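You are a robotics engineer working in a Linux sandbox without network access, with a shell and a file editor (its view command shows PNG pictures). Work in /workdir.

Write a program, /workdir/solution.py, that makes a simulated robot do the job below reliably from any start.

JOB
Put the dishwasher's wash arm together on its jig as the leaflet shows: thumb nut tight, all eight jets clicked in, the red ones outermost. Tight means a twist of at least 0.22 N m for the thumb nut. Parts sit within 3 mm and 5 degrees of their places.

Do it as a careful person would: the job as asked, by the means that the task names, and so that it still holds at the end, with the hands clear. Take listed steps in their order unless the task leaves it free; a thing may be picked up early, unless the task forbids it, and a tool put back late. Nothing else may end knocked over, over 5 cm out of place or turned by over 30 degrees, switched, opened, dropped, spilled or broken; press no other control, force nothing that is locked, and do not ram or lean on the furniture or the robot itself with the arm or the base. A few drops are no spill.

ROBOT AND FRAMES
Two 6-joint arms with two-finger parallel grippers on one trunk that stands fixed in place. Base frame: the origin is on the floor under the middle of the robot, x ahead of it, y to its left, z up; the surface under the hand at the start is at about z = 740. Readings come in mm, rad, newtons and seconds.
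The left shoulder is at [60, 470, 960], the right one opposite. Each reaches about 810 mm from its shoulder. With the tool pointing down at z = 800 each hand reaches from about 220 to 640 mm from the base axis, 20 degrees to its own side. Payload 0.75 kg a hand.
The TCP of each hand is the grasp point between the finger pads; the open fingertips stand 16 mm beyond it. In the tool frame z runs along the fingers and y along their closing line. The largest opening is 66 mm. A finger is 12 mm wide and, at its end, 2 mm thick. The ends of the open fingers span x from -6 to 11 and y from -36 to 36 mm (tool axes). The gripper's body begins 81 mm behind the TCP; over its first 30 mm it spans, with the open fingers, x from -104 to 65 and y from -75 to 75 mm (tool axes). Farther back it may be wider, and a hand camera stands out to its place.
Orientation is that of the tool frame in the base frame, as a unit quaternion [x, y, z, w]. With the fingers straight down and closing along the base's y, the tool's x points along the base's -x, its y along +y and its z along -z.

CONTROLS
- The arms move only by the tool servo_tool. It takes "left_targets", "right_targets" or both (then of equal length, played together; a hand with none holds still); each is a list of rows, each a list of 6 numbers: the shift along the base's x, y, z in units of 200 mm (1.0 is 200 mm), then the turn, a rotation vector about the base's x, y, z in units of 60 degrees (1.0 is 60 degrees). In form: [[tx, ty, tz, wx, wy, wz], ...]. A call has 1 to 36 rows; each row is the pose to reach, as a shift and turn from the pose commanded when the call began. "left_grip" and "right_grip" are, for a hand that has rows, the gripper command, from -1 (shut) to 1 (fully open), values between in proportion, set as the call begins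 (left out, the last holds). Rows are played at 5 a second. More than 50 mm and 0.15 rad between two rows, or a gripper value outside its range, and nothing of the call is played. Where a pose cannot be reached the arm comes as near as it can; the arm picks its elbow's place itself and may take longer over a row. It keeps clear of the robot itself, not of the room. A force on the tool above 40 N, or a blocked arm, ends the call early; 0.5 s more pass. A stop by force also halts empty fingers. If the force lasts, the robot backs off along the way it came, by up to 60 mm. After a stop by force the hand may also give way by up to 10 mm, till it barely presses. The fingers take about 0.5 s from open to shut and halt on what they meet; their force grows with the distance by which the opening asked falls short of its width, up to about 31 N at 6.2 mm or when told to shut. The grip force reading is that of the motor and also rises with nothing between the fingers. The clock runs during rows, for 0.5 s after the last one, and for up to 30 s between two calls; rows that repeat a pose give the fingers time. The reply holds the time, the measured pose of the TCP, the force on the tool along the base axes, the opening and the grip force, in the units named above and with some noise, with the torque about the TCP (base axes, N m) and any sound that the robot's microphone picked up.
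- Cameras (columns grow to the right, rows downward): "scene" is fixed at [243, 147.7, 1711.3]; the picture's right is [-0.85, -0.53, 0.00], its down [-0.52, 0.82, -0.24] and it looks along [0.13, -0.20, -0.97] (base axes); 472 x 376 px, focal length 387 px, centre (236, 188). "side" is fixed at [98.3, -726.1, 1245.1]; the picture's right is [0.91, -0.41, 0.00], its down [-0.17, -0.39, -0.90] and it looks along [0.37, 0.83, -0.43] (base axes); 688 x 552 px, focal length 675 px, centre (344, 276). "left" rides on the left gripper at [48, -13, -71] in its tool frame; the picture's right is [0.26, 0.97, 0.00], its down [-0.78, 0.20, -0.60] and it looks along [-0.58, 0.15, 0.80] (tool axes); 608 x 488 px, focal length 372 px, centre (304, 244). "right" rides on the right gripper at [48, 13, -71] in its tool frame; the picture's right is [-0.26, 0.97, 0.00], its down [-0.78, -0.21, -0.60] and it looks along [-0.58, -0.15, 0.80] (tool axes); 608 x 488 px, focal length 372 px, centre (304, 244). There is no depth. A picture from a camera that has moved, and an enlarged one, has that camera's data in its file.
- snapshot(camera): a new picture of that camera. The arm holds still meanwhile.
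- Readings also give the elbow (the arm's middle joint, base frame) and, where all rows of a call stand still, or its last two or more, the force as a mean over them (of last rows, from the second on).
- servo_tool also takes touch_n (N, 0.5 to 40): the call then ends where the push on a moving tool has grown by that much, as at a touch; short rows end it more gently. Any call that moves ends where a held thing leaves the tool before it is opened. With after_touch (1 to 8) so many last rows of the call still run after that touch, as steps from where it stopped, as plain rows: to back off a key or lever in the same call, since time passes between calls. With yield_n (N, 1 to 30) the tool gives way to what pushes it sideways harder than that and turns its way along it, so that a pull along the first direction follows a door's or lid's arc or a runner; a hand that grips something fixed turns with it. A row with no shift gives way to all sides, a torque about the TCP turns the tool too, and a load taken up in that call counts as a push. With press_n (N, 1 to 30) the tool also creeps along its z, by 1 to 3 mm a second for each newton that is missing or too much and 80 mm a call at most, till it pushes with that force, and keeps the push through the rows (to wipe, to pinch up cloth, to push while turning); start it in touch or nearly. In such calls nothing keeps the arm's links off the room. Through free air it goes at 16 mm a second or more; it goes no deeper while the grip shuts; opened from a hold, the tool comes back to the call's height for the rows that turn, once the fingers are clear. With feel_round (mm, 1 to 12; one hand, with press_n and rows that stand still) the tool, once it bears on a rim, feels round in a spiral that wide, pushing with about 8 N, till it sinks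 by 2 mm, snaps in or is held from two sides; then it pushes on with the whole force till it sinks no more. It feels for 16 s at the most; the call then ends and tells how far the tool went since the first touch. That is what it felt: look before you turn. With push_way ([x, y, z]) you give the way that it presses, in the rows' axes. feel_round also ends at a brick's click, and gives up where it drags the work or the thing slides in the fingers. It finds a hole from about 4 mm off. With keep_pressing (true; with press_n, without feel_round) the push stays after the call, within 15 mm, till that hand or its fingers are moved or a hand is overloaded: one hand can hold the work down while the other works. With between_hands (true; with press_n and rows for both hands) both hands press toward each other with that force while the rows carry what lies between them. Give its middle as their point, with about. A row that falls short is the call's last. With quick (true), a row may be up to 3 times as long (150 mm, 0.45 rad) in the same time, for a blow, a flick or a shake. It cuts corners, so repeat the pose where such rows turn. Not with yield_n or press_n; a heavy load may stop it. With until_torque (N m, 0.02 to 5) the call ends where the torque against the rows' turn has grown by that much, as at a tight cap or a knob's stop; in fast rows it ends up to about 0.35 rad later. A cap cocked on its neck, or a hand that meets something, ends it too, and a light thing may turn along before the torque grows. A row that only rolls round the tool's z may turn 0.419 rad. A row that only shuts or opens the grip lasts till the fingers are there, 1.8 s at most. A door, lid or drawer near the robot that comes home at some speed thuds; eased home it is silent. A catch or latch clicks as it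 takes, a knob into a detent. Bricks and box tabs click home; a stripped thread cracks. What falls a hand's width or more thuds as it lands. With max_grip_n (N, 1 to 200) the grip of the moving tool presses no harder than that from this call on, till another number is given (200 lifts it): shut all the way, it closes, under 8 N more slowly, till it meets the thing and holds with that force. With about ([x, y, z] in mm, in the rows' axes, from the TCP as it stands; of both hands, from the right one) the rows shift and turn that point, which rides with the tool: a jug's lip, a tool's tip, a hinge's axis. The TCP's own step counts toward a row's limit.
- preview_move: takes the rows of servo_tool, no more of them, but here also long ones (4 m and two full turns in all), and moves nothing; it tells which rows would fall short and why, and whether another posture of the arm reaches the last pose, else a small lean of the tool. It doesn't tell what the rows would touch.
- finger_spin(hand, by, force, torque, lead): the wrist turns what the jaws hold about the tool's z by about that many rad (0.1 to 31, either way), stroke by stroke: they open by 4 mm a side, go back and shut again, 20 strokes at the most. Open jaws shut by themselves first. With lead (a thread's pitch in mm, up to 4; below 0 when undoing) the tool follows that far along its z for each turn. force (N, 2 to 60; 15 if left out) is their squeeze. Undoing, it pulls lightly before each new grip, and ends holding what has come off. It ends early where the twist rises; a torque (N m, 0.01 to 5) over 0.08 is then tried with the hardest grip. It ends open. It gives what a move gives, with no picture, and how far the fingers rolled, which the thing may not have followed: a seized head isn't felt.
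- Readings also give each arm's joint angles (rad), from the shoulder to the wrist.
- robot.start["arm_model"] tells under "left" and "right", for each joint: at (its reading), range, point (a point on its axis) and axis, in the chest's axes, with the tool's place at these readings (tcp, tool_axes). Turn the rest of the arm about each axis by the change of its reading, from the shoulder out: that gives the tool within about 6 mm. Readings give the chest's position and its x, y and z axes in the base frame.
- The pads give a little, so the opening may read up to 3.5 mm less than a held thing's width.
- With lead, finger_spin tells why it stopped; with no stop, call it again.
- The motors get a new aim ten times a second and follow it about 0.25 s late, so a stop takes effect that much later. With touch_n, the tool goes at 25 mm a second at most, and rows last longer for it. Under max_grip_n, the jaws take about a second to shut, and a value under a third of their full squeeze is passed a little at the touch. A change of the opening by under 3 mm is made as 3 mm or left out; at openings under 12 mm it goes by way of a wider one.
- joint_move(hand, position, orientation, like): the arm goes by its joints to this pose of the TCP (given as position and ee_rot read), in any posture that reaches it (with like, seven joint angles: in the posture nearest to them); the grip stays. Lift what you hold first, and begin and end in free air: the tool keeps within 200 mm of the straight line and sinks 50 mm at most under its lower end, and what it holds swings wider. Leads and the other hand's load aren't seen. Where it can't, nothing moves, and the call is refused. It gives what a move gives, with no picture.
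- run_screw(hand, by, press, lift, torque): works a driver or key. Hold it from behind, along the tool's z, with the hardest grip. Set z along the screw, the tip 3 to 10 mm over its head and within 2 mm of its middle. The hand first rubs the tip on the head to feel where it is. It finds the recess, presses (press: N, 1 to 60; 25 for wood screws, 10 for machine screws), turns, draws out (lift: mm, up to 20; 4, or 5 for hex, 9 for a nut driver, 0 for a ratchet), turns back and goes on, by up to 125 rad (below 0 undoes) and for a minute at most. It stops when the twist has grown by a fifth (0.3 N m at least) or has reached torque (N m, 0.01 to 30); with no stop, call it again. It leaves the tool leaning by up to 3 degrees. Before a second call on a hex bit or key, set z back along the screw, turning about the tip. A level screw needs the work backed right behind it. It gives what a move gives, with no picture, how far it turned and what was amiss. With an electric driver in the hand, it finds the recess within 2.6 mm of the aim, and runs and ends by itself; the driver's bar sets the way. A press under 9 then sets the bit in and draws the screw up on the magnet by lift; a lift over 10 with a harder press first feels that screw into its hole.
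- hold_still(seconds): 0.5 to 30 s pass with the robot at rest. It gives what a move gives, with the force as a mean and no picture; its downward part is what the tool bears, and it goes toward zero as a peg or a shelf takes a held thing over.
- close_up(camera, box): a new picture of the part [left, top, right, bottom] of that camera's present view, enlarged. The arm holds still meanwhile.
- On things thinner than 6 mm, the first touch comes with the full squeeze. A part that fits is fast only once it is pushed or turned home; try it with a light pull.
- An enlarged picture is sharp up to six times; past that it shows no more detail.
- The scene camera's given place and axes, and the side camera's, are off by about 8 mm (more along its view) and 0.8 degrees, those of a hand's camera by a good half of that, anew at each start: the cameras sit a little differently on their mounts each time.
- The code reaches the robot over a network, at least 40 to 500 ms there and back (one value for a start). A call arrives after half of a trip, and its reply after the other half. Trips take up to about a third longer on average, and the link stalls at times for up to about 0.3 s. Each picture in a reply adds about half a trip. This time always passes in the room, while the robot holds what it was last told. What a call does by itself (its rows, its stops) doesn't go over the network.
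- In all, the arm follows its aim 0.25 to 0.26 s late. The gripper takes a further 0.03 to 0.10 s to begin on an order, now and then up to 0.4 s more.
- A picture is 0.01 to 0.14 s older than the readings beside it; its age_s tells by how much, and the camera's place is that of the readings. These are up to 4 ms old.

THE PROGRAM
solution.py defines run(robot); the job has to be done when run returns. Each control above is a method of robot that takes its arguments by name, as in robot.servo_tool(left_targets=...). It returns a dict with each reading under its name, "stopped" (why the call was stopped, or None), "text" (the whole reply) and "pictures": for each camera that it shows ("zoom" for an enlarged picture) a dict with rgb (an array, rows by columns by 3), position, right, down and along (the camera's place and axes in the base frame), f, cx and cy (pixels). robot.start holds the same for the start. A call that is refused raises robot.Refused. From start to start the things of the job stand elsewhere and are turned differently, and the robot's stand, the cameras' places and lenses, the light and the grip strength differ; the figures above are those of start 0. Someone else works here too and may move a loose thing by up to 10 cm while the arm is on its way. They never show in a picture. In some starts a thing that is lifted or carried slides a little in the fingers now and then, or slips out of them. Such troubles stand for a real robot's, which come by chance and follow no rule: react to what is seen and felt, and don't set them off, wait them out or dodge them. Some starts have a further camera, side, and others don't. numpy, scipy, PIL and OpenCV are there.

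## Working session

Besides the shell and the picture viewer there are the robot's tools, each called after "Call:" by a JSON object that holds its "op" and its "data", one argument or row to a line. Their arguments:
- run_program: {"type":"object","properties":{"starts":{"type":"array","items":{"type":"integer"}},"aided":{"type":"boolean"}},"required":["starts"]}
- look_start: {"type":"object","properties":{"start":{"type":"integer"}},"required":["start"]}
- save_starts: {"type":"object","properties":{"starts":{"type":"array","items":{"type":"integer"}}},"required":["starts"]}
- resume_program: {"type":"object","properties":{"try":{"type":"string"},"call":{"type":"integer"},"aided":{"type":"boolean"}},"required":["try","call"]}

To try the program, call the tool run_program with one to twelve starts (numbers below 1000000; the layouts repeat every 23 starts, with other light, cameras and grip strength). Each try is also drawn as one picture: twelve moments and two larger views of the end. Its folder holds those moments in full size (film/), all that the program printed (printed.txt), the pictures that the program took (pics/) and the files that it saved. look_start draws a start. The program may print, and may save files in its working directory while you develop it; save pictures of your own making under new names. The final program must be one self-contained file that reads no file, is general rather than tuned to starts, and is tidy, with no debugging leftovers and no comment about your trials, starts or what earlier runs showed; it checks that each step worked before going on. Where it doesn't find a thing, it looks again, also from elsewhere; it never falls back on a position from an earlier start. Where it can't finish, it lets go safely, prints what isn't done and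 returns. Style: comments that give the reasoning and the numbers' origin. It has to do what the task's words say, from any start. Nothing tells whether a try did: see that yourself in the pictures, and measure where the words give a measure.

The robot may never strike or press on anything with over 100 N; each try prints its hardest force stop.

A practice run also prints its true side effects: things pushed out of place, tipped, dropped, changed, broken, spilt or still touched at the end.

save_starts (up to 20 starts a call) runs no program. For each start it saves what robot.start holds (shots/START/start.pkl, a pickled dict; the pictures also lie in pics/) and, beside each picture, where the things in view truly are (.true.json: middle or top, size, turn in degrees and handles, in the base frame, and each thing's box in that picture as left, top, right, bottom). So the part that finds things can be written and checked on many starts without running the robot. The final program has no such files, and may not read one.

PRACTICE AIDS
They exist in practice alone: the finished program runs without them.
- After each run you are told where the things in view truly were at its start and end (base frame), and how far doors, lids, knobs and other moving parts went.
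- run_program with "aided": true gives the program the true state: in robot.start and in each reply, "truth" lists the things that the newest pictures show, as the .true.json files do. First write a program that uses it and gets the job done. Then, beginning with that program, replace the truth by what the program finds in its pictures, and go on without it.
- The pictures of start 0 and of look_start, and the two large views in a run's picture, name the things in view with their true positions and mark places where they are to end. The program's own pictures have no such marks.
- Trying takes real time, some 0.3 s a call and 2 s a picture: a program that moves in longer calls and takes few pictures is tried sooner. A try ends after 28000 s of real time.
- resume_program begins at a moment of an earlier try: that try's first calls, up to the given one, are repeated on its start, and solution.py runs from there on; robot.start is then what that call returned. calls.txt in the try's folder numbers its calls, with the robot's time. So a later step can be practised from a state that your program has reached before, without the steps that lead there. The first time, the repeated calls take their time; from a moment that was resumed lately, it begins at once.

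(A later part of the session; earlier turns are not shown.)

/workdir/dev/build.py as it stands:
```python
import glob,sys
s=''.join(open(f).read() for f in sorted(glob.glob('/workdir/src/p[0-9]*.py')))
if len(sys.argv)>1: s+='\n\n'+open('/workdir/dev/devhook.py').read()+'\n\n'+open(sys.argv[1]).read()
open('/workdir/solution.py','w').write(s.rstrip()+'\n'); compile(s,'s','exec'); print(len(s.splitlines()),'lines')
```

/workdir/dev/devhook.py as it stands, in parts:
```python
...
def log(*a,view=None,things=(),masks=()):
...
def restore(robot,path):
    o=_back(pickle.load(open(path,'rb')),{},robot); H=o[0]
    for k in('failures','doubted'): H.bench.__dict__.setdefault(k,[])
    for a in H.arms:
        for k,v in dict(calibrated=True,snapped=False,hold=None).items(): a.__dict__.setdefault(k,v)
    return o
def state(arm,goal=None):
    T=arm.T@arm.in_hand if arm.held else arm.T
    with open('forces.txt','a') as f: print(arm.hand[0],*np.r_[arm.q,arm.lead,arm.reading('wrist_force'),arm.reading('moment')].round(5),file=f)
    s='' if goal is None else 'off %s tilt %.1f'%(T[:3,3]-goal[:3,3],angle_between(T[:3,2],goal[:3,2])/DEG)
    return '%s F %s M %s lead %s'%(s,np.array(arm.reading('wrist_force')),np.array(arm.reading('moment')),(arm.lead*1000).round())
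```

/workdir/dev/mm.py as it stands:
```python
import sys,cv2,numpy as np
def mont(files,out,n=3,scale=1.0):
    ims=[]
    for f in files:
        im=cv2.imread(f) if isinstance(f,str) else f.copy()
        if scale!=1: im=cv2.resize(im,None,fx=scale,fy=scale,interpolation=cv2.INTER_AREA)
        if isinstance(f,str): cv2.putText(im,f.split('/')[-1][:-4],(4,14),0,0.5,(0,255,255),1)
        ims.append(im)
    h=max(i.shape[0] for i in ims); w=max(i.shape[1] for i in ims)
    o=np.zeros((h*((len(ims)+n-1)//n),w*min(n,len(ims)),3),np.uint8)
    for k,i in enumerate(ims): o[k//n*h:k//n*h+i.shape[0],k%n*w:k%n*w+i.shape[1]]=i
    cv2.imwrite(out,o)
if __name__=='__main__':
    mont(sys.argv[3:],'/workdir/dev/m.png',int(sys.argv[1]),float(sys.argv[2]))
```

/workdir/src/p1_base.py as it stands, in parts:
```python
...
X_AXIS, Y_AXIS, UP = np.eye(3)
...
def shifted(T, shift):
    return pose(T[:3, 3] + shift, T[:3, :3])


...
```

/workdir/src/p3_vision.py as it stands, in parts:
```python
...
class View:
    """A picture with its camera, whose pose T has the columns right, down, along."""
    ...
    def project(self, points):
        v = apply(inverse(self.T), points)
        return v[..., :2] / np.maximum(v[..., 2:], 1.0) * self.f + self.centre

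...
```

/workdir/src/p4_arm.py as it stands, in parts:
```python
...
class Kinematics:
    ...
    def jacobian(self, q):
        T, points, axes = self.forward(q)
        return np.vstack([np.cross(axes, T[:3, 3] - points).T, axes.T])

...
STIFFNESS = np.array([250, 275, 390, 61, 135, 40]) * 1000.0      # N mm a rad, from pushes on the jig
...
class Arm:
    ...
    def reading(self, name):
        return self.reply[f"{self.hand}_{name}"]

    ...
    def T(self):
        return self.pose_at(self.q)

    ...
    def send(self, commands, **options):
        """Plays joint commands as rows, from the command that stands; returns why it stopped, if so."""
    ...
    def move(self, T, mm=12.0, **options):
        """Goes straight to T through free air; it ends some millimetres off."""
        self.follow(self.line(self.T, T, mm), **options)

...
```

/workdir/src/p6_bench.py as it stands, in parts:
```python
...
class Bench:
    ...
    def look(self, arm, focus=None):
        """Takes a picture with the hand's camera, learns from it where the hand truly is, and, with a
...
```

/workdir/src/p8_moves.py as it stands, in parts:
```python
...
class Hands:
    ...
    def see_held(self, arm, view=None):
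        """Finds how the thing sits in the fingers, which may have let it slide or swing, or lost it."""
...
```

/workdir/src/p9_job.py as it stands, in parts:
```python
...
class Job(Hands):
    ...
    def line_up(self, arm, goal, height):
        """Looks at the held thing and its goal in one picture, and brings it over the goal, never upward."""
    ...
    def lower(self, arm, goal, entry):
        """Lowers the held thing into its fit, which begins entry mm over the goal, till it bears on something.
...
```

Call:
{"op": "run_program", "data": {
  "starts": [0,1,2,3]
}}

```text
start 0: the program ran to its end; ended at 1691 s after 1038 calls; force stops 1, the hardest at 40 N; side effects: none; picture: runs/021_start0/film.png
truly, at the start (base frame, mm): bearing bush middle [457.0, -252.0, 758.0], turned -45.0 degrees; wash arm middle [554.0, -67.0, 755.0], turned -92.0 degrees; thrust ring middle [356.0, -177.0, 747.0], turned 94.0 degrees; thumb nut middle [362.0, -240.0, 750.0], turned -140.0 degrees; blue jet middle [426.0, 111.0, 750.0], turned 167.0 degrees; blue jet middle [387.0, -91.0, 750.0], turned 94.0 degrees; blue jet middle [460.0, -135.0, 756.0], turned -19.0 degrees; red jet middle [467.0, 152.0, 750.0], turned 12.0 degrees; blue jet middle [251.0, 144.0, 748.0], turned -174.0 degrees; blue jet middle [360.0, 181.0, 750.0], turned 163.0 degrees; blue jet middle [328.0, -112.0, 750.0], turned -147.0 degrees; red jet middle [335.0, -64.0, 750.0], turned 75.0 degrees; jet drainer middle [345.0, 60.0, 749.0], turned -90.0 degrees; scrap tray middle [385.0, 300.0, 756.0], turned -90.0 degrees; knurled nut middle [475.0, 445.0, 890.0], turned -90.0 degrees; spray guard middle [475.0, 445.0, 872.0], turned -90.0 degrees
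truly, at the end (base frame, mm): bearing bush middle [470.0, -60.0, 788.0], turned -61.0 degrees; wash arm middle [470.0, -59.0, 793.0], turned -90.0 degrees; thrust ring middle [470.0, -60.0, 813.0], turned 32.0 degrees; thumb nut middle [470.0, -60.0, 828.0], turned 158.0 degrees; blue jet middle [470.0, 23.0, 802.0], turned -14.0 degrees; blue jet middle [470.0, -105.0, 802.0], turned -104.0 degrees; blue jet middle [470.0, -177.0, 802.0], turned -58.0 degrees; red jet middle [471.0, 95.0, 802.0], turned 103.0 degrees; blue jet middle [470.0, 59.0, 802.0], turned -108.0 degrees; blue jet middle [470.0, -13.0, 802.0], turned 170.0 degrees; blue jet middle [470.0, -141.0, 802.0], turned -84.0 degrees; red jet middle [470.0, -213.0, 802.0], turned -120.0 degrees
open [] clock 1690.9

start 1: the program ran to its end; ended at 682 s after 406 calls; force stops 0; side effects: none; picture: runs/021_start1/film.png
truly, at the start (base frame, mm): bearing bush middle [292.0, 89.0, 758.0], turned 17.0 degrees; wash arm middle [584.0, 283.0, 755.0], turned -92.0 degrees; thrust ring middle [357.0, 127.0, 747.0], turned 19.0 degrees; thumb nut middle [298.0, -61.0, 750.0], turned -36.0 degrees; blue jet middle [369.0, -21.0, 750.0], turned 97.0 degrees; blue jet middle [376.0, 66.0, 750.0], turned 141.0 degrees; blue jet middle [482.0, 61.0, 756.0], turned 131.0 degrees; red jet middle [430.0, 319.0, 750.0], turned -33.0 degrees; blue jet middle [530.0, 326.0, 750.0], turned -157.0 degrees; blue jet middle [497.0, 405.0, 749.0], turned -92.0 degrees; blue jet middle [625.0, 42.0, 750.0], turned 25.0 degrees; red jet middle [441.0, -25.0, 750.0], turned 44.0 degrees; jet drainer middle [345.0, 260.0, 749.0], turned -90.0 degrees; scrap tray middle [385.0, 500.0,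 756.0], turned -90.0 degrees; spray guard middle [475.0, 645.0, 872.0], turned -90.0 degrees; wash arm leaflet middle [795.0, 116.0, 873.0], turned -86.0 degrees
truly, at the end (base frame, mm): bearing bush middle [470.0, 140.0, 788.0], turned 90.0 degrees; wash arm middle [470.0, 140.0, 808.0], turned -90.0 degrees; thrust ring middle [357.0, 127.0, 747.0], turned 19.0 degrees; thumb nut middle [298.0, -61.0, 750.0], turned -36.0 degrees; blue jet middle [369.0, -21.0, 750.0], turned 97.0 degrees; blue jet middle [376.0, 66.0, 750.0], turned 141.0 degrees; blue jet middle [344.0, -83.0, 750.0], turned 173.0 degrees; red jet middle [430.0, 319.0, 750.0], turned -33.0 degrees; blue jet middle [530.0, 326.0, 750.0], turned -157.0 degrees; blue jet middle [497.0, 405.0, 749.0], turned -92.0 degrees; blue jet middle [625.0, 42.0, 750.0], turned 25.0 degrees; red jet middle [441.0, -25.0, 750.0], turned 44.0 degrees; jet drainer middle [345.0, 260.0, 749.0], turned -90.0 degrees
open ['put the wash arm on', 'put the thrust ring on', 'put the thumb nut on', 'tighten the thumb nut', 'click in a blue jet', 'click in a blue jet', 'click in a blue jet', 'click in a blue jet', 'click in a blue jet', 'click in a blue jet', 'click in a red jet', 'click in a red jet'] clock 681.4

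start 2: the program ran to its end; ended at 524 s after 319 calls; force stops 0; side effects: none; picture: runs/021_start2/film.png
truly, at the start (base frame, mm): bearing bush middle [292.0, 270.0, 758.0], turned 41.0 degrees; wash arm middle [577.0, 77.0, 755.0], turned 104.0 degrees; thrust ring middle [320.0, -193.0, 747.0], turned -54.0 degrees; thumb nut middle [336.0, -48.0, 750.0], turned -167.0 degrees; blue jet middle [430.0, 175.0, 750.0], turned -174.0 degrees; blue jet middle [474.0, 68.0, 756.0], turned -85.0 degrees; blue jet middle [401.0, -16.0, 750.0], turned 115.0 degrees; red jet middle [478.0, 197.0, 750.0], turned -65.0 degrees; blue jet middle [430.0, 61.0, 751.0], turned 174.0 degrees; blue jet middle [284.0, -55.0, 750.0], turned 36.0 degrees; blue jet middle [522.0, -121.0, 750.0], turned 4.0 degrees; red jet middle [450.0, 256.0, 748.0], turned -137.0 degrees; jet drainer middle [345.0, 110.0, 749.0], turned -90.0 degrees; scrap tray middle [385.0, 350.0, 756.0], turned -90.0 degrees; knurled nut middle [475.0, 495.0, 890.0], turned -90.0 degrees; spray guard middle [475.0, 495.0, 872.0], turned -90.0 degrees
truly, at the end (base frame, mm): bearing bush middle [470.0, -10.0, 788.0], turned -165.0 degrees; wash arm middle [471.0, -11.0, 811.0], turned 94.0 degrees; thrust ring middle [320.0, -193.0, 747.0], turned -54.0 degrees; thumb nut middle [336.0, -48.0, 750.0], turned -167.0 degrees; blue jet middle [304.0, -127.0, 750.0], turned 178.0 degrees; blue jet middle [474.0, 68.0, 756.0], turned -85.0 degrees; blue jet middle [401.0, -16.0, 750.0], turned 115.0 degrees; red jet middle [478.0, 197.0, 750.0], turned -65.0 degrees; blue jet middle [390.0, -231.0, 750.0], turned 23.0 degrees; blue jet middle [284.0, -55.0, 750.0], turned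 36.0 degrees; blue jet middle [386.0, -110.0, 750.0], turned -77.0 degrees; red jet middle [450.0, 256.0, 748.0], turned -137.0 degrees; jet drainer middle [345.0, 110.0, 749.0], turned -90.0 degrees
open ['put the wash arm on', 'put the thrust ring on', 'put the thumb nut on', 'tighten the thumb nut', 'click in a blue jet', 'click in a blue jet', 'click in a blue jet', 'click in a blue jet', 'click in a blue jet', 'click in a blue jet', 'click in a red jet', 'click in a red jet'] clock 524.3

start 3: the program ran to its end; ended at 455 s after 344 calls; force stops 0; side effects: none; picture: runs/021_start3/film.png
truly, at the start (base frame, mm): bearing bush middle [372.0, -122.0, 758.0], turned -64.0 degrees; wash arm middle [625.0, 74.0, 755.0], turned -99.0 degrees; thrust ring middle [346.0, -9.0, 747.0], turned 160.0 degrees; thumb nut middle [428.0, 56.0, 750.0], turned 65.0 degrees; blue jet middle [328.0, 297.0, 750.0], turned 21.0 degrees; blue jet middle [533.0, 331.0, 750.0], turned -129.0 degrees; blue jet middle [318.0, -101.0, 750.0], turned -103.0 degrees; red jet middle [464.0, 118.0, 750.0], turned 165.0 degrees; blue jet middle [423.0, -32.0, 750.0], turned 174.0 degrees; blue jet middle [361.0, 70.0, 750.0], turned 88.0 degrees; blue jet middle [501.0, 242.0, 750.0], turned 87.0 degrees; red jet middle [330.0, 349.0, 749.0], turned 56.0 degrees; jet drainer middle [395.0, 210.0, 749.0], turned -90.0 degrees
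truly, at the end (base frame, mm): bearing bush middle [520.0, 90.0, 788.0], turned -20.0 degrees; wash arm middle [520.0, 89.0, 798.0], turned -90.0 degrees; thrust ring middle [346.0, -9.0, 747.0], turned 160.0 degrees; thumb nut middle [428.0, 56.0, 750.0], turned 65.0 degrees; blue jet middle [328.0, 297.0, 750.0], turned 21.0 degrees; blue jet middle [533.0, 331.0, 750.0], turned -129.0 degrees; blue jet middle [318.0, -101.0, 750.0], turned -103.0 degrees; red jet middle [615.0, 307.0, 750.0], turned -138.0 degrees; blue jet middle [423.0, -32.0, 750.0], turned 174.0 degrees; blue jet middle [361.0, 70.0, 750.0], turned 88.0 degrees; blue jet middle [396.0, 11.0, 750.0], turned 73.0 degrees; red jet middle [330.0, 349.0, 749.0], turned 56.0 degrees
open ['put the wash arm on', 'put the thrust ring on', 'put the thumb nut on', 'tighten the thumb nut', 'click in a blue jet', 'click in a blue jet', 'click in a blue jet', 'click in a blue jet', 'click in a blue jet', 'click in a blue jet', 'click in a red jet', 'click in a red jet'] clock 454.9
```

```bash
cd /workdir; dev/S 021_start1 021_start2 021_start3 | cut -c1-140
```

```text
== /workdir/runs/021_start1
 70 TROUBLE clear the jig the right hand's picture doesn't match the map
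 104 clear blue jet [495. 56. 755.] l[3.1: 1.3 l15 g9 > 1.6 l15 g14] NONE
 148 clear red jet [440. 314. 749.] l[1.7: 0.7 l0 g14 > 1.0 l0 g14] red jet [440. 314. 749.] l[1.7: 0.7 l0 g14 > 1.0 l0 g14]
 150 clear red jet [452. -35. 749.] r[1.9: 1.0 l14 g14 > 0.8 l15 g14] red jet [452. -35. 749.] r[2.4: 1.5 l14 g14 > 0.8 l15 g14]
 150 DONE clear the jig call 95 clock 181.20
 151 plan bush [304. 82. 741.] l[1.5: 0.7 l5 g14 > 0.7 l5 g14]
 196 left -0.36
 201 #023 in place bush 0.86 [-0. 0.36 0.01]
 201 DONE put the bush on call 131 clock 237.00
 203 plan wash arm [596. 276. 741.] l[1.7: 1.0 l5 g14 > 0.7 l5 g14]
 241 left 23.28
 247 #032 in place wash arm 0.75 [0.63 -0.73 22.27]
 247 TROUBLE put the wash arm on the wash arm is stuck over its place
 249 plan wash arm [483. 132. 801.] l[1.4: 0.7 l5 g14 > 0.7 l5 g14]
 286 left 20.57
 293 #041 in place wash arm 0.67 [-0.33 -1.08 21.04]
 293 TROUBLE put the wash arm on the wash arm is stuck over its place
 295 plan wash arm [482. 132. 800.] l[1.5: 0.7 l4 g14 > 0.7 l5 g14]
 336 left 19.39
 343 #050 in place wash arm 0.84 [0.3 -0.78 19.98]
 343 TROUBLE put the wash arm on the wash arm is stuck over its place
 360 plan wash arm [483. 133. 799.] l[1.4: 0.7 l7 g14 > 0.7 l5 g14]
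 404 left 19.18
 410 #059 in place wash arm 0.80 [0.66 -0.62 18.65]
 410 TROUBLE put the wash arm on the wash arm is stuck over its place
 426 plan wash arm [483. 133. 798.] l[1.4: 0.7 l4 g14 > 0.7 l5 g14]
 470 left 18.19
 476 #068 in place wash arm 0.78 [0.02 -1.4 20.03]
 476 TROUBLE put the wash arm on the wash arm is stuck over its place
 493 plan wash arm [483. 133. 799.] l[1.4: 0.7 l5 g14 > 0.7 l5 g14]
 532 left 17.06
 538 #077 in place wash arm 0.72 [0.07 -1.29 19.33]
 538 TROUBLE put the wash arm on the wash arm is stuck over its place
 554 plan wash arm [482. 133. 798.] l[1.5: 0.7 l4 g14 > 0.7 l5 g14]
 600 left 15.69
 606 #086 in place wash arm 0.84 [0.64 -0.03 15.69]
 606 TROUBLE put the wash arm on the wash arm is stuck over its place
== /workdir/runs/021_start2
 74 clear blue jet [428. 52. 749.] r[3.9: 3.0 l26 g5 > 0.7 l15 g14] NONE
 113 clear blue jet [434. 166. 749.] l[2.8: 1.0 l30 g14 > 1.4 l30 g14] NONE
 164 clear blue jet [523. -133. 749.] r[2.6: 1.6 l15 g9 > 0.7 l15 g14] NONE
 207 clear NONE NONE
 208 clear NONE NONE
 208 DONE clear the jig call 143 clock 228.90
 209 plan bush [293. 262. 741.] l[2.0: 0.6 l20 g14 > 1.1 l20 g14]
 271 left -0.34
 276 #032 in place bush 0.79 [-0.38 0.27 -0.14]
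 276 DONE put the bush on call 191 clock 298.50
 277 plan wash arm [578. 67. 741.] l[3.0: 1.3 l30 g14 > 1.0 l30 g14]
 321 left 17.73
 327 #041 in place wash arm 0.60 [0.8 -0.53 26.49]
 327 TROUBLE put the wash arm on the wash arm is stuck over its place
 329 plan wash arm [471. -20. 805.] r[2.4: 1.0 l21 g14 > 1.1 l20 g14]
 344 TROUBLE put the wash arm on the wash arm isn't where it was
 362 plan wash arm [499. -34. 741.] l[3.8: 1.7 l30 g14 > 1.4 l30 g14]
 373 TROUBLE put the wash arm on the left hand's picture doesn't match the map
 389 plan wash arm [499. -36. 741.] l[3.9: 1.8 l30 g14 > 1.4 l30 g14]
 398 TROUBLE put the wash arm on the left hand's picture doesn't match the map
 413 plan wash arm [499. -36. 741.] l[3.9: 1.8 l30 g14 > 1.4 l30 g14]
 422 TROUBLE put the wash arm on the left hand's picture doesn't match the map
 437 plan wash arm [499. -36. 741.] l[3.9: 1.8 l30 g14 > 1.4 l30 g14]
 445 TROUBLE put the wash arm on the left hand's picture doesn't match the map
 461 plan wash arm [499. -36. 741.] l[3.9: 1.8 l30 g14 > 1.4 l30 g14]
 470 TROUBLE put the wash arm on the left hand's picture doesn't match the map
== /workdir/runs/021_start3
 76 clear blue jet [510. 254. 749.] l[2.1: 0.9 l16 g14 > 1.0 l15 g14] NONE
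 120 clear red jet [472. 132. 749.] l[2.7: 1.1 l1 g14 > 1.6 l0 g14] NONE
 156 DONE clear the jig call 111 clock 174.60
 157 plan bush [374. -106. 741.] l[3.1: 1.5 l30 g14 > 0.8 l30 g14]
 171 TROUBLE put the bush on the left hand doesn't get to its place
 189 plan bush [374. -106. 741.] l[3.2: 1.6 l29 g14 > 0.8 l30 g14]
 230 left 0.50
 234 #028 in place bush 0.84 [0.07 0.38 0.17]
 234 DONE put the bush on call 188 clock 267.50
 235 plan wash arm [631. 86. 741.] l[5.0: 2.3 l34 g14 > 1.7 l35 g14]
 276 left 5.20
 283 TROUBLE put the wash arm on the left hand's picture doesn't match the map
 306 TROUBLE put the wash arm on the left hand's picture doesn't match the map
 327 TROUBLE put the wash arm on the left hand's picture doesn't match the map
 348 TROUBLE put the wash arm on the left hand's picture doesn't match the map
 372 TROUBLE put the wash arm on the left hand's picture doesn't match the map
 393 TROUBLE put the wash arm on the left hand's picture doesn't match the map
 413 TROUBLE put the wash arm on the left hand's picture doesn't match the map
```

```bash
cd /workdir && dev/L 021_start1 | sed 's/ lead.*//' | awk '/plan wash arm/{n++} n==1' | cut -c1-150; echo; dev/L 021_start3 | sed 's/ lead.*//' | awk '/plan wash arm/{n++} n==1' | cut -c1-150 | sed -n '7,40p'; python dev/mm.py 2 1 runs/021_start1/o/0{28,29,30,32}.jpg
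```

```text
 203 plan wash arm [596. 276. 741.] l[1.7: 1.0 l5 g14 > 0.7 l5 g14]
 207 #024 look left unsure 0.007 score 0.84 [-1.03 -0.33 -0.21 0.04 0.04 -0.07]
 207 locate wash arm 0.91 293 []
 210 #025 look left unsure 0.005 score 0.81 [-0.04 -0.28 -0.08 0.13 0. -0.03]
 210 close 0.82 382
 213 reach 3 [1.33 -0.09 0.37 -0.23 -0.37 -0.04]
 215 gripped 31.10 33.20
 218 #026 held wash arm [0.81] [0.2 -0.08 1.18 -0.77 0.02 0.02]
 221 CHECKPOINT wash arm over call 144 clock 261.40
 222 #027 look left unsure 0.006 score 0.84 [-0.19 -0.09 0.31 -0.01 0.01 -0.]
 222 #028 held wash arm [0.78] [-0.09 0.31 0.14 -0.82 -0.19 -0.12]
 222 line up [-1.69 1.77 -15.12 -0.33 -0.86 -0.18]
 227 #029 look left unsure 0.005 score 0.82 [0.01 0. 0.06 -0.01 -0.04 -0.]
 227 #030 held wash arm [0.81] [-0.01 0.03 0.05 -0.07 -0.01 -0.02]
 227 line up [0.88 -0.16 -12.78 0.01 0.01 -0.24]
 228 lower 0 off [-0.54 -0.19 43.29] tilt 0.2 F [1. -1.1 -1.1] M [0.09 0.08 0.]
 229 lower 0 off [-0.2 0.33 39.29] tilt 0.3 F [1.2 0. -0.5] M [0.11 0.08 0.03]
 230 lower 0 off [0.38 -0.09 35.28] tilt 0.4 F [0.8 0.2 -0.3] M [0.1 0.08 -0.01]
 231 lower 0 off [0.67 0.04 31.28] tilt 0.3 F [0.9 -0.6 -0.8] M [0.12 0.01 0.01]
 232 lower 0 off [-0.74 0.87 26.92] tilt 0.2 F [-2.2 1.1 -1.5] M [-0.04 -0.08 0.]
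 234 lower 0 off [-1.17 0.69 26.08] tilt 0.4 F [-1.7 1.1 -0.1] M [0.01 0.04 -0.03]
 235 lower 0 off [-0.37 -0.14 25.31] tilt 0.1 F [-1.6 1.2 0.4] M [0.07 0.17 -0.05]
 237 lower 0 off [0.6 -0.55 24.9] tilt 0.2 F [-0.8 0.5 1.9] M [0.08 0.17 0.]
 239 lower 0 off [0.63 -0.77 24.51] tilt 0.2 F [-1.6 1.4 2.4] M [0.1 0.24 -0.02]
 241 lower 0 off [0.65 -1.31 23.31] tilt 0.4 F [-1.3 0.7 5.9] M [0.11 0.22 -0.04]
 241 left 23.28
 247 #031 look left unsure 0.004 score 0.63 [0.25 -0.17 -0.25 0.01 0.03 -0.05]
 247 #032 in place wash arm 0.75 [0.63 -0.73 22.27]
 247 TROUBLE put the wash arm on the wash arm is stuck over its place

 249 gripped 31.00 33.10
 252 #031 held wash arm [0.95] [-1.76 -0.13 1.52 -0. -2.28 -0.09]
 254 CHECKPOINT wash arm over call 208 clock 292.10
 255 #032 look left unsure 0.006 score 0.69 [0.18 -0.12 0.01 0.05 -0. 0.02]
 255 #033 held wash arm [0.89] [0.02 0.04 0.1 -0.02 0.16 -0.08]
 255 line up [-3.63 3.47 -19.24 0.03 0.62 -0.09]
 258 #034 look left unsure 0.005 score 0.73 [-0.1 -0.02 -0.07 -0.01 -0.01 0.02]
 258 #035 held wash arm [0.85] [-0.31 0.45 0.34 -1.07 -0.47 0.01]
 258 line up [-0.38 0.17 -14.19 -0.01 0.97 -0.79]
 261 #036 look left unsure 0.005 score 0.76 [-0.14 -0.09 -0.11 0. 0.08 0.01]
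 261 #037 held wash arm [0.78] [0.47 -0.72 -0.71 1.6 0.54 0.08]
 261 line up [-0.19 0.23 -15.58 1.21 -0.64 0.99]
 262 lower 0 off [-0.2 0.38 44.19] tilt 0.5 F [-0.7 1.2 -1.3] M [-0.05 0. 0.]
 263 lower 0 off [0.49 0.62 40.84] tilt 0.3 F [0.1 0.6 -0.9] M [0.09 0.05 0.01]
 264 lower 0 off [-0.01 -0.44 36.93] tilt 0.2 F [0.3 -1. -0.6] M [0.09 0.06 0.03]
 265 lower 0 off [-0.28 0.16 32.88] tilt 0.0 F [0.3 -0.5 -0.6] M [0.07 0.06 0.01]
 266 lower 0 off [-0.33 -0.21 31.36] tilt 0.0 F [0.6 -1.1 -0.1] M [0.06 0.09 0.02]
 267 lower 0 off [-0.56 -0.01 27.98] tilt 0.2 F [0. 0.6 -1.] M [0.08 0.09 0.05]
 268 lower 0 off [-0.23 0.04 26.98] tilt 0.2 F [0. -1.3 -0.2] M [0.09 0.13 0.05]
 269 lower 0 off [-0.24 0.07 24.27] tilt 0.2 F [1.7 -0.1 -1.2] M [0.1 0.07 0.03]
 270 lower 0 off [-0.13 0.04 23.29] tilt 0.2 F [0.7 0.3 -1.4] M [0.05 0.05 0.05]
 271 lower 0 off [-0.23 -0.02 11.8] tilt 0.0 F [0.3 -1. -1.5] M [0.09 0.04 0.]
 272 lower 0 off [-0.3 -0.38 6.03] tilt 0.1 F [-0.4 0.1 -0.3] M [0.11 0.07 0.03]
 273 lower 0 off [0.25 -0.7 5.92] tilt 0.4 F [-1.8 0.2 2.6] M [0.17 0.12 0.04]
 275 lower 0 off [0.68 -0.87 5.64] tilt 0.4 F [-2.9 3.3 5.] M [0.15 0.13 0.09]
 276 lower 0 off [1.26 -1.04 5.24] tilt 0.6 F [-4.1 3.7 7.8] M [0.15 0.09 0.06]
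 276 left 5.20
 283 #038 look left unsure 0.005 score 0.31 [-0.05 -0.14 0.26 -0.05 -0.05 -0.01]
 283 #039 look left unsure 0.036 score 0.24 [5.51 -2.27 -11.39 1.52 4.28 -0.27]
 283 #040 look left unsure 0.081 score 0.24 [6.28 -2.13 -11.59 0.35 4.57 -0.24]
 283 TROUBLE put the wash arm on the left hand's picture doesn't match the map
 299 CHECKPOINT stock call 246 clock 325.00
 305 #041 look left unsure 0.111 score 0.27 [-6.91 5.6 1.56 1.92 5.52 0.72]
 305 #042 look left unsure 0.115 score 0.27 [-6.86 5.6 1.66 1.92 5.55 0.73]
```

View /workdir/dev/m.png

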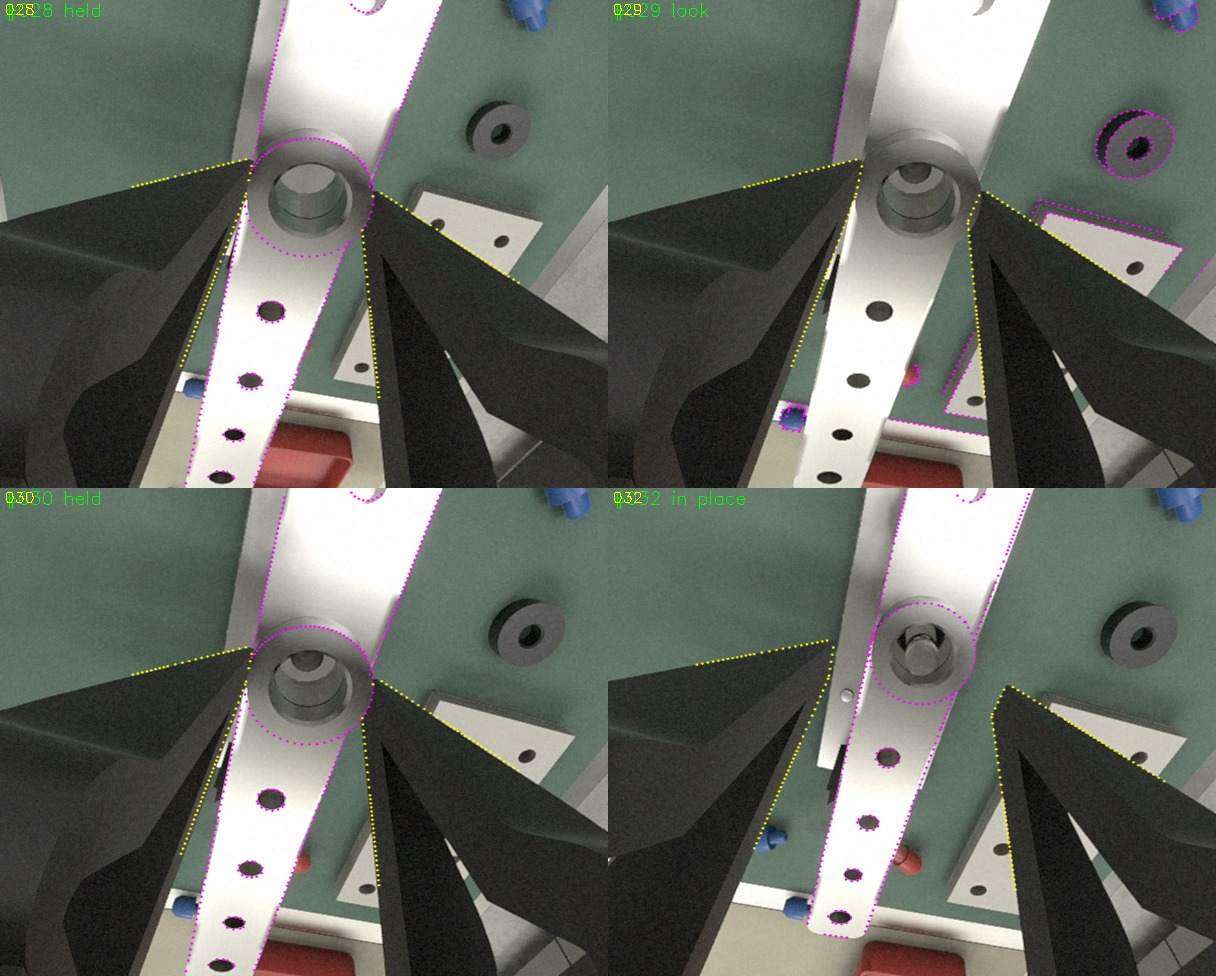

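```bash
cd /workdir && dev/L 021_start0 | sed 's/ lead.*//' | awk '/plan wash arm/{n++} /plan thrust/{n++} n==1' | grep 'lower\|left\|in place' | cut -c1-150; echo; dev/L 021_start1 | sed 's/ lead.*//' | awk '/plan wash arm/{n++} n==2 || n==7' | grep 'lower\|left \|in place\|held' | grep -v look| cut -c1-150;  dev/L 021_start2 | sed 's/ lead.*//' | awk '/plan wash arm/{n++} n==1' | grep 'lower\|left \|in place\|held' | grep -v look| cut -c1-150; python dev/mm.py 3 .8 runs/021_start1/o/0{35,37,39}.jpg runs/021_start2/o/0{38,40}.jpg runs/021_start3/o/038.jpg
```

```text
 236 lower 0 off [0.69 -0.72 44.05] tilt 0.7 F [-1.7 -0.2 -0.5] M [-0.05 0. 0.03]
 237 lower 0 off [0.59 -0.5 40.54] tilt 0.5 F [-0.3 0.6 -1.8] M [-0.11 0.06 0.03]
 238 lower 0 off [0.96 0.03 37.57] tilt 0.6 F [0.5 -0.8 -0.5] M [-0.05 0. -0.01]
 239 lower 0 off [0.23 0.06 33.35] tilt 0.4 F [1.3 0.9 -0.8] M [-0.09 0.04 0.07]
 240 lower 0 off [-0.17 0.12 29.21] tilt 0.3 F [2.1 0.9 -1.6] M [-0.09 0.07 0.03]
 241 lower 0 off [0.16 -0.31 27.5] tilt 0.3 F [1.9 0.9 -0.3] M [-0.09 0.04 0.01]
 242 lower 0 off [-1.22 -1.05 23.] tilt 0.2 F [-1.8 -2. -2.] M [-0.01 -0.06 -0.05]
 243 lower 0 off [-0.16 0.52 14.54] tilt 0.1 F [0.2 0.4 -0.5] M [-0.11 0.07 0.06]
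 245 lower 0 off [-0.25 0.6 6.82] tilt 0.2 F [1.1 1.5 -0.6] M [-0.13 0.04 0.04]
 246 lower 0 off [-0.47 0.17 2.08] tilt 0.2 F [-0.3 0.7 -1.2] M [-0.07 0.06 0.06]
 247 lower 0 off [-0. 0.62 1.51] tilt 0.2 F [-0.6 0. 0.] M [-0.09 0.1 0.04]
 248 lower 0 off [0.22 0.88 1.32] tilt 0.2 F [-1.1 -1.2 3.3] M [-0.1 0.17 0.05]
 250 lower 0 off [0.42 1.24 0.97] tilt 0.4 F [-2.2 -2.8 8.7] M [-0.03 0.18 0.09]
 250 left 0.90
 256 #033 in place wash arm 0.85 [0.49 0.76 1.31]

 264 #035 held wash arm [0.84] [0.05 -0.17 0.69 -0.59 0.49 -0.08]
 267 #037 held wash arm [0.81] [0.02 0.06 0.03 -0.19 0.01 -0.05]
 272 #039 held wash arm [0.82] [0.03 -0. 0. 0.04 0.08 -0.]
 274 lower 0 off [0.52 -1.13 43.64] tilt 0.4 F [-0.6 -0.8 -1.2] M [0.08 0.09 0.]
 276 lower 0 off [0.41 -1.05 40.14] tilt 0.6 F [0.3 -2.4 -0.7] M [0.1 0.04 0.02]
 277 lower 0 off [-0.15 -0.49 36.18] tilt 0.4 F [0.3 -1.7 -0.8] M [0. 0.02 -0.05]
 279 lower 0 off [-0.39 0.5 32.08] tilt 0.0 F [-2.4 -1.3 -0.5] M [-0.11 -0.04 0.05]
 280 lower 0 off [-0.64 0.59 29.89] tilt 0.2 F [0.1 -0.6 0.] M [-0.05 0.05 -0.02]
 282 lower 0 off [-0.37 0.53 28.11] tilt 0.2 F [0.1 -0.1 -0.9] M [-0.01 0.09 0.01]
 283 lower 0 off [-0.48 0.54 25.49] tilt 0.3 F [-0.8 0.2 -0.7] M [0. 0.04 0.02]
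 284 lower 0 off [-0.17 0.64 23.09] tilt 0.4 F [0.4 0.4 -1.1] M [0.09 0.07 0.]
 286 lower 0 off [0.93 -1.9 20.61] tilt 0.4 F [-3.9 0.5 7.] M [0.1 0.24 -0.05]
 286 left 20.57
 293 #041 in place wash arm 0.67 [-0.33 -1.08 21.04]
 575 #080 held wash arm [0.81] [0.11 -0.45 2.06 -0.07 0.77 -0.09]
 578 #082 held wash arm [0.8] [-0.03 0.14 0.12 -0.38 -0.05 -0.05]
 584 #084 held wash arm [0.8] [-1.3 0.52 -0.53 -1.04 -2.83 0.06]
 586 lower 0 off [-0.23 -0.24 43.19] tilt 1.3 F [2.6 -2.1 0.4] M [0.1 -0.03 -0.01]
 588 lower 0 off [-0.43 -0.38 39.34] tilt 0.7 F [3.4 -3.5 1.2] M [0.07 -0.04 -0.01]
 590 lower 0 off [-0.67 -0.64 35.91] tilt 0.3 F [4. -3.1 1.6] M [0.07 -0.02 -0.03]
 591 lower 0 off [-0.53 -0.69 34.29] tilt 0.2 F [1.2 -3.5 0.4] M [0.08 0.07 -0.01]
 593 lower 0 off [-0.52 -0.86 30.89] tilt 0.2 F [1.6 -2.7 0.9] M [0.06 0.11 -0.04]
 594 lower 0 off [-0.49 -0.64 28.5] tilt 0.2 F [1.5 -3.2 -0.6] M [0.02 0.06 0.02]
 596 lower 0 off [-0.43 -0.42 26.69] tilt 0.2 F [1.2 -3.7 0.4] M [-0.02 0.11 -0.04]
 597 lower 0 off [-0.52 -0.76 24.83] tilt 0.3 F [0.9 -4. 0.8] M [0.01 0.16 -0.01]
 598 lower 0 off [-0.59 -0.5 22.76] tilt 0.2 F [-0.2 -4. 1.7] M [-0.02 0.14 -0.01]
 600 lower 0 off [0.14 -0.66 15.7] tilt 0.5 F [-2.4 -1.2 7.] M [0.02 0.21 -0.02]
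 600 left 15.69
 606 #086 in place wash arm 0.84 [0.64 -0.03 15.69]
 301 #035 held wash arm [0.74, 0.62, 0.57, 0.21, 0.47] [-0.46 0.17 0.65 -0.8 0.05 -0.63]
 305 #037 held wash arm [0.78] [-0.1 0.02 -0.04 -0.2 -0.01 -0.19]
 309 #039 held wash arm [0.71, 0.57, 0.65, 0.19, 0.28] [-0.07 0.01 0.11 0.19 -0.07 0.17]
 310 lower 0 off [-0.57 -0.01 46.75] tilt 0.9 F [0.4 -0.5 -0.8] M [0.12 0.06 -0.04]
 311 lower 0 off [-0.41 -0.33 40.48] tilt 0.7 F [-0.6 -0.2 -0.8] M [0.1 0.08 -0.06]
 312 lower 0 off [0.5 -0.53 37.98] tilt 0.8 F [0.3 -0.1 -1.5] M [0.1 0.1 -0.07]
 313 lower 0 off [-0.04 0.44 32.99] tilt 0.5 F [-0.6 0.8 -1.2] M [0.08 0.02 -0.03]
 314 lower 0 off [0.95 0.1 32.08] tilt 0.7 F [0.9 -0.7 -1.] M [0.06 0.12 -0.04]
 315 lower 0 off [0.1 0.9 28.09] tilt 0.3 F [-1.6 1.5 -0.7] M [-0.02 0.02 -0.01]
 317 lower 0 off [-0.88 1.03 24.33] tilt 0.1 F [-3.3 2.6 -1.1] M [0.01 -0.01 -0.03]
 318 lower 0 off [-1.2 0.25 24.19] tilt 0.1 F [-2. 3. 0.1] M [0.09 0.02 -0.02]
 319 lower 0 off [-0.82 -0.28 24.] tilt 0.3 F [-3.1 4.2 2.3] M [0.15 0.15 -0.07]
 320 lower 0 off [0.15 -0.54 23.21] tilt 0.4 F [-5.4 4.6 2.6] M [0.11 0.21 -0.08]
 321 lower 0 off [1.57 -3.93 17.94] tilt 1.1 F [-4. 3.5 6.3] M [0.14 0.17 -0.09]
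 321 left 17.73
 327 #041 in place wash arm 0.60 [0.8 -0.53 26.49]
```

View /workdir/dev/m.png

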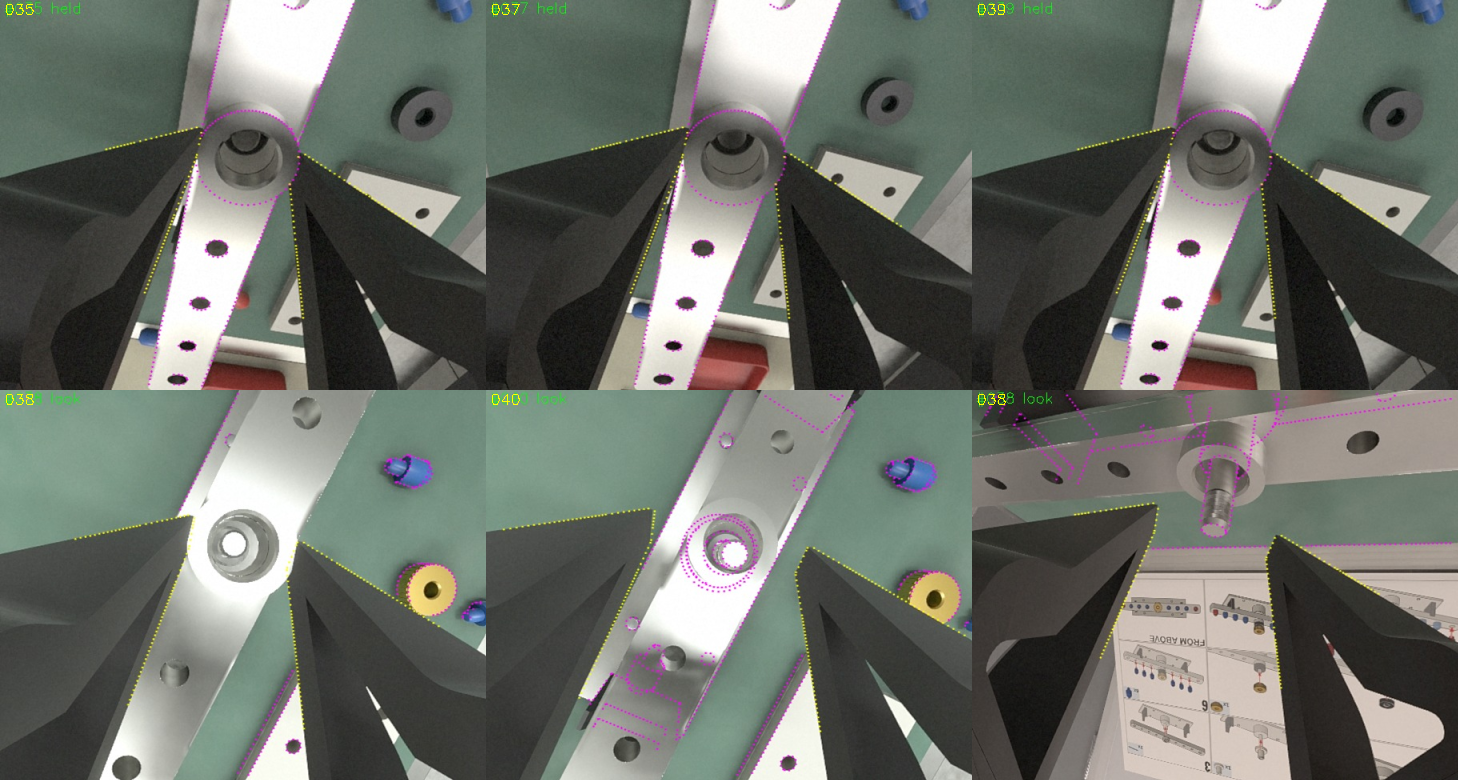

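```bash
cd /workdir && cat > dev/e13.py <<'E'
def run(robot):
    H,plan=restore(robot,'/workdir/runs/021_start1/cp144.pkl'); arm=plan.arm; goal=plan.place.T; r=arm.robot
    arm.move(shifted(H.line_up(arm, goal, 61), 40 * UP), 6)
    log('left',H.lower(arm,goal,26))
    def zoom(name):
        for cam in ('side','scene'):
            if cam in r.start['pictures']:
                v=View(r.start['pictures'][cam]); u=v.project(goal[:3,3]+20*UP)
                w=v.size/ (3 if cam=='side' else 4)/2
                cv2.imwrite(name+cam+'.png',r.close_up(camera=cam,box=np.r_[u-w,u+w].tolist())['pictures']['zoom']['rgb'][:,:,::-1])
    zoom('a')
    H.see_held(arm,H.bench.look(arm)[0]); log('now',state(arm,goal))
    for target in [3,3,3,6,6,6,9,9,9,12,12,12,15,15,15,18,18,18]:
        point=(arm.T@arm.in_hand)[:3,3]
        lever = np.vstack([np.eye(3), np.cross(point - arm.T[:3, 3], np.eye(3)).T])
        rate = arm.kinematics.jacobian(arm.q).T @ lever / STIFFNESS[:, None]
        felt=np.array(arm.reading('wrist_force'))
        arm.send([arm.q+arm.lead+rate@np.r_[0.6*felt[:2],felt[2]-target]])
        log('push',target,state(arm,goal))
        if (arm.T@arm.in_hand)[2,3]-goal[2,3]<1: break
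    H.see_held(arm,H.bench.look(arm)[0]); log('now',state(arm,goal)); zoom('b')
E
python dev/build.py dev/e13.py
```

```text
1945 lines
```

Call:
{"op": "resume_program", "data": {
  "try": "021_start1",
  "call": 144
}}

```text
start 1: the program ran to its end; ended at 304 s after 38 calls; force stops 0; side effects: arm tube is still touched; picture: runs/022_start1/film.png
truly, at the start (base frame, mm): bearing bush middle [292.0, 89.0, 758.0], turned 17.0 degrees; wash arm middle [584.0, 283.0, 755.0], turned -92.0 degrees; thrust ring middle [357.0, 127.0, 747.0], turned 19.0 degrees; thumb nut middle [298.0, -61.0, 750.0], turned -36.0 degrees; blue jet middle [369.0, -21.0, 750.0], turned 97.0 degrees; blue jet middle [376.0, 66.0, 750.0], turned 141.0 degrees; blue jet middle [482.0, 61.0, 756.0], turned 131.0 degrees; red jet middle [430.0, 319.0, 750.0], turned -33.0 degrees; blue jet middle [530.0, 326.0, 750.0], turned -157.0 degrees; blue jet middle [497.0, 405.0, 749.0], turned -92.0 degrees; blue jet middle [625.0, 42.0, 750.0], turned 25.0 degrees; red jet middle [441.0, -25.0, 750.0], turned 44.0 degrees; jet drainer middle [345.0, 260.0, 749.0], turned -90.0 degrees; scrap tray middle [385.0, 500.0, 756.0], turned -90.0 degrees; spray guard middle [475.0, 645.0, 872.0], turned -90.0 degrees; wash arm leaflet middle [795.0, 116.0, 873.0], turned -86.0 degrees
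truly, at the end (base frame, mm): bearing bush middle [470.0, 140.0, 788.0], turned 91.0 degrees; wash arm middle [469.0, 141.0, 794.0], turned -90.0 degrees; thrust ring middle [357.0, 127.0, 747.0], turned 19.0 degrees; thumb nut middle [298.0, -61.0, 750.0], turned -36.0 degrees; blue jet middle [369.0, -21.0, 750.0], turned 97.0 degrees; blue jet middle [376.0, 66.0, 750.0], turned 141.0 degrees; blue jet middle [344.0, -83.0, 750.0], turned 173.0 degrees; red jet middle [430.0, 319.0, 750.0], turned -33.0 degrees; blue jet middle [530.0, 326.0, 750.0], turned -157.0 degrees; blue jet middle [497.0, 405.0, 749.0], turned -92.0 degrees; blue jet middle [625.0, 42.0, 750.0], turned 25.0 degrees; red jet middle [441.0, -25.0, 750.0], turned 44.0 degrees; jet drainer middle [345.0, 260.0, 749.0], turned -90.0 degrees; wash arm leaflet middle [795.0, 116.0, 873.0], turned -86.0 degrees; scrap tray middle [385.0, 500.0, 756.0], turned -90.0 degrees
```

```bash
cd /workdir && dev/L 022 | sed 's/ lead.*//' | grep -v 'look' | cut -c1-150; ls runs/022*/
```

```text
 175 #002 held wash arm [0.8] [-0.11 0.36 0.19 -0.94 -0.21 -0.15]
 175 line up [-1.71 1.75 -15.34 -0.35 -0.98 -0.2]
 181 #004 held wash arm [0.8] [0.03 0.02 -0.01 -0.06 0.01 -0.01]
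 181 line up [0.6 -0.28 -13.17 -0.07 0.05 -0.27]
 182 lower 0 off [-0.76 0.23 43.28] tilt 0.2 F [0.2 -0.3 -1.5] M [0.1 0.11 -0.04]
 183 lower 0 off [-0.35 0. 39.08] tilt 0.4 F [-0.2 -0.3 -0.4] M [0.1 0.06 0.]
 185 lower 0 off [0.24 -0.13 35.25] tilt 0.5 F [0.4 -1.2 -0.6] M [0.06 0.1 -0.05]
 186 lower 0 off [-1.37 0.55 29.83] tilt 0.2 F [1. -0.4 -0.9] M [0.11 0.05 -0.02]
 187 lower 0 off [-1.84 1.26 26.83] tilt 0.5 F [-2.9 2.6 0.5] M [0.07 0.08 -0.01]
 189 lower 0 off [0.46 -0.28 26.72] tilt 0.3 F [-1.4 0.8 -2.1] M [0.06 0.13 0.04]
 190 lower 0 off [0.82 -1.19 26.31] tilt 0.4 F [-1.1 -1. 0.7] M [0.05 0.19 0.]
 192 lower 0 off [0.01 -1.2 24.83] tilt 0.2 F [-0.3 0.7 1.9] M [0. 0.03 0.01]
 194 lower 0 off [0.02 -1.21 24.61] tilt 0.2 F [-2.1 1.8 2.7] M [-0.03 0.03 -0.02]
 196 lower 0 off [0.35 -1.23 23.18] tilt 0.3 F [-1.9 -0.1 2.4] M [0.04 0.17 -0.01]
 198 lower 0 off [1.02 -3.23 19.36] tilt 1.0 F [-3.9 0.5 10.2] M [0.07 0.27 -0.01]
 198 left 19.29
 203 #006 held wash arm [0.59, 0.39, 0.82] [-2.77 0.18 -0.42 0.03 -5.99 0.05]
 203 now off [1.21 -0.55 19.63] tilt 5.5 F [-3.9 0.5 10.2] M [0.07 0.27 -0.01]
 205 push 3 off [1.36 -0.97 19.23] tilt 5.4 F [-1.7 -0.1 9.] M [0.06 0.2 -0.01]
 207 push 3 off [1.21 -1.05 19.36] tilt 5.5 F [-4.8 2.9 -1.3] M [-0.04 -0.11 0.01]
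 209 push 3 off [1.13 -1.08 19.25] tilt 5.5 F [2.4 -0.9 9.4] M [0.11 0.08 -0.04]
 211 push 6 off [1.17 -1.11 19.23] tilt 5.4 F [-0.8 0.5 4.5] M [0.07 0.02 -0.01]
 213 push 6 off [1.17 -1.11 19.14] tilt 5.4 F [0.1 1.3 4.6] M [-0.01 0.05 -0.03]
 215 push 6 off [1.38 -1.3 19.27] tilt 5.4 F [0.1 -1.1 11.1] M [0.04 0.2 -0.03]
 217 push 9 off [1.28 -1.2 19.26] tilt 5.4 F [-2.3 1.4 4.9] M [-0.15 -0.1 0.]
 220 push 9 off [1.28 -1.3 19.27] tilt 5.4 F [4.6 -2.3 9.] M [0.02 0.06 0.01]
 222 push 9 off [1.18 -1.2 19.26] tilt 5.4 F [-1.3 0.9 5.] M [-0.08 -0.15 0.03]
 224 push 12 off [1.23 -1.23 19.05] tilt 5.4 F [0. -1.2 9.9] M [-0.12 -0.06 -0.05]
 226 push 12 off [0.91 -1.21 18.55] tilt 5.4 F [2.4 -0.8 10.4] M [-0.04 0.07 -0.04]
 228 push 12 off [0.85 -1.14 18.11] tilt 5.4 F [1.4 -0.8 11.] M [-0.02 0.09 -0.03]
 230 push 15 off [0.53 -0.59 15.93] tilt 5.6 F [3.5 -2.1 12.7] M [-0.04 0.05 -0.01]
 232 push 15 off [0.3 -0.27 14.65] tilt 5.6 F [1. -1. 12.8] M [-0.08 0.07 0.02]
 234 push 15 off [0.14 -0.21 12.36] tilt 5.7 F [1. -1.4 12.8] M [-0.11 -0.11 0.02]
 236 push 18 off [-0.07 0.87 8.68] tilt 5.9 F [3.5 -3.8 12.9] M [-0.06 0.02 0.]
 238 push 18 off [-0.22 1.71 4.65] tilt 6.1 F [4.8 -2.9 12.4] M [-0.04 0. 0.02]
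 240 push 18 off [-0.71 2.45 0.51] tilt 6.3 F [2.7 -1.8 14.7] M [-0.09 0.05 0.05]
 241 #008 held wash arm [0.45, 0.48, 0.48, 0.39, 0.36] [5.76 0.81 -3.45 -3.23 9.78 0.03]
 241 now off [-1.46 -2.55 4.61] tilt 4.5 F [2.7 -1.8 14.7] M [-0.09 0.05 0.05]
ascene.png
aside.png
bscene.png
bside.png
calls.txt
film
film.png
forces.txt
log.txt
o
pics
printed.txt
solution.py
```

```bash
cd /workdir && python dev/mm.py 2 1 runs/022_start1/aside.png runs/022_start1/bside.png runs/022_start1/o/006.jpg runs/022_start1/o/008.jpg
```

```text
(no output)
```

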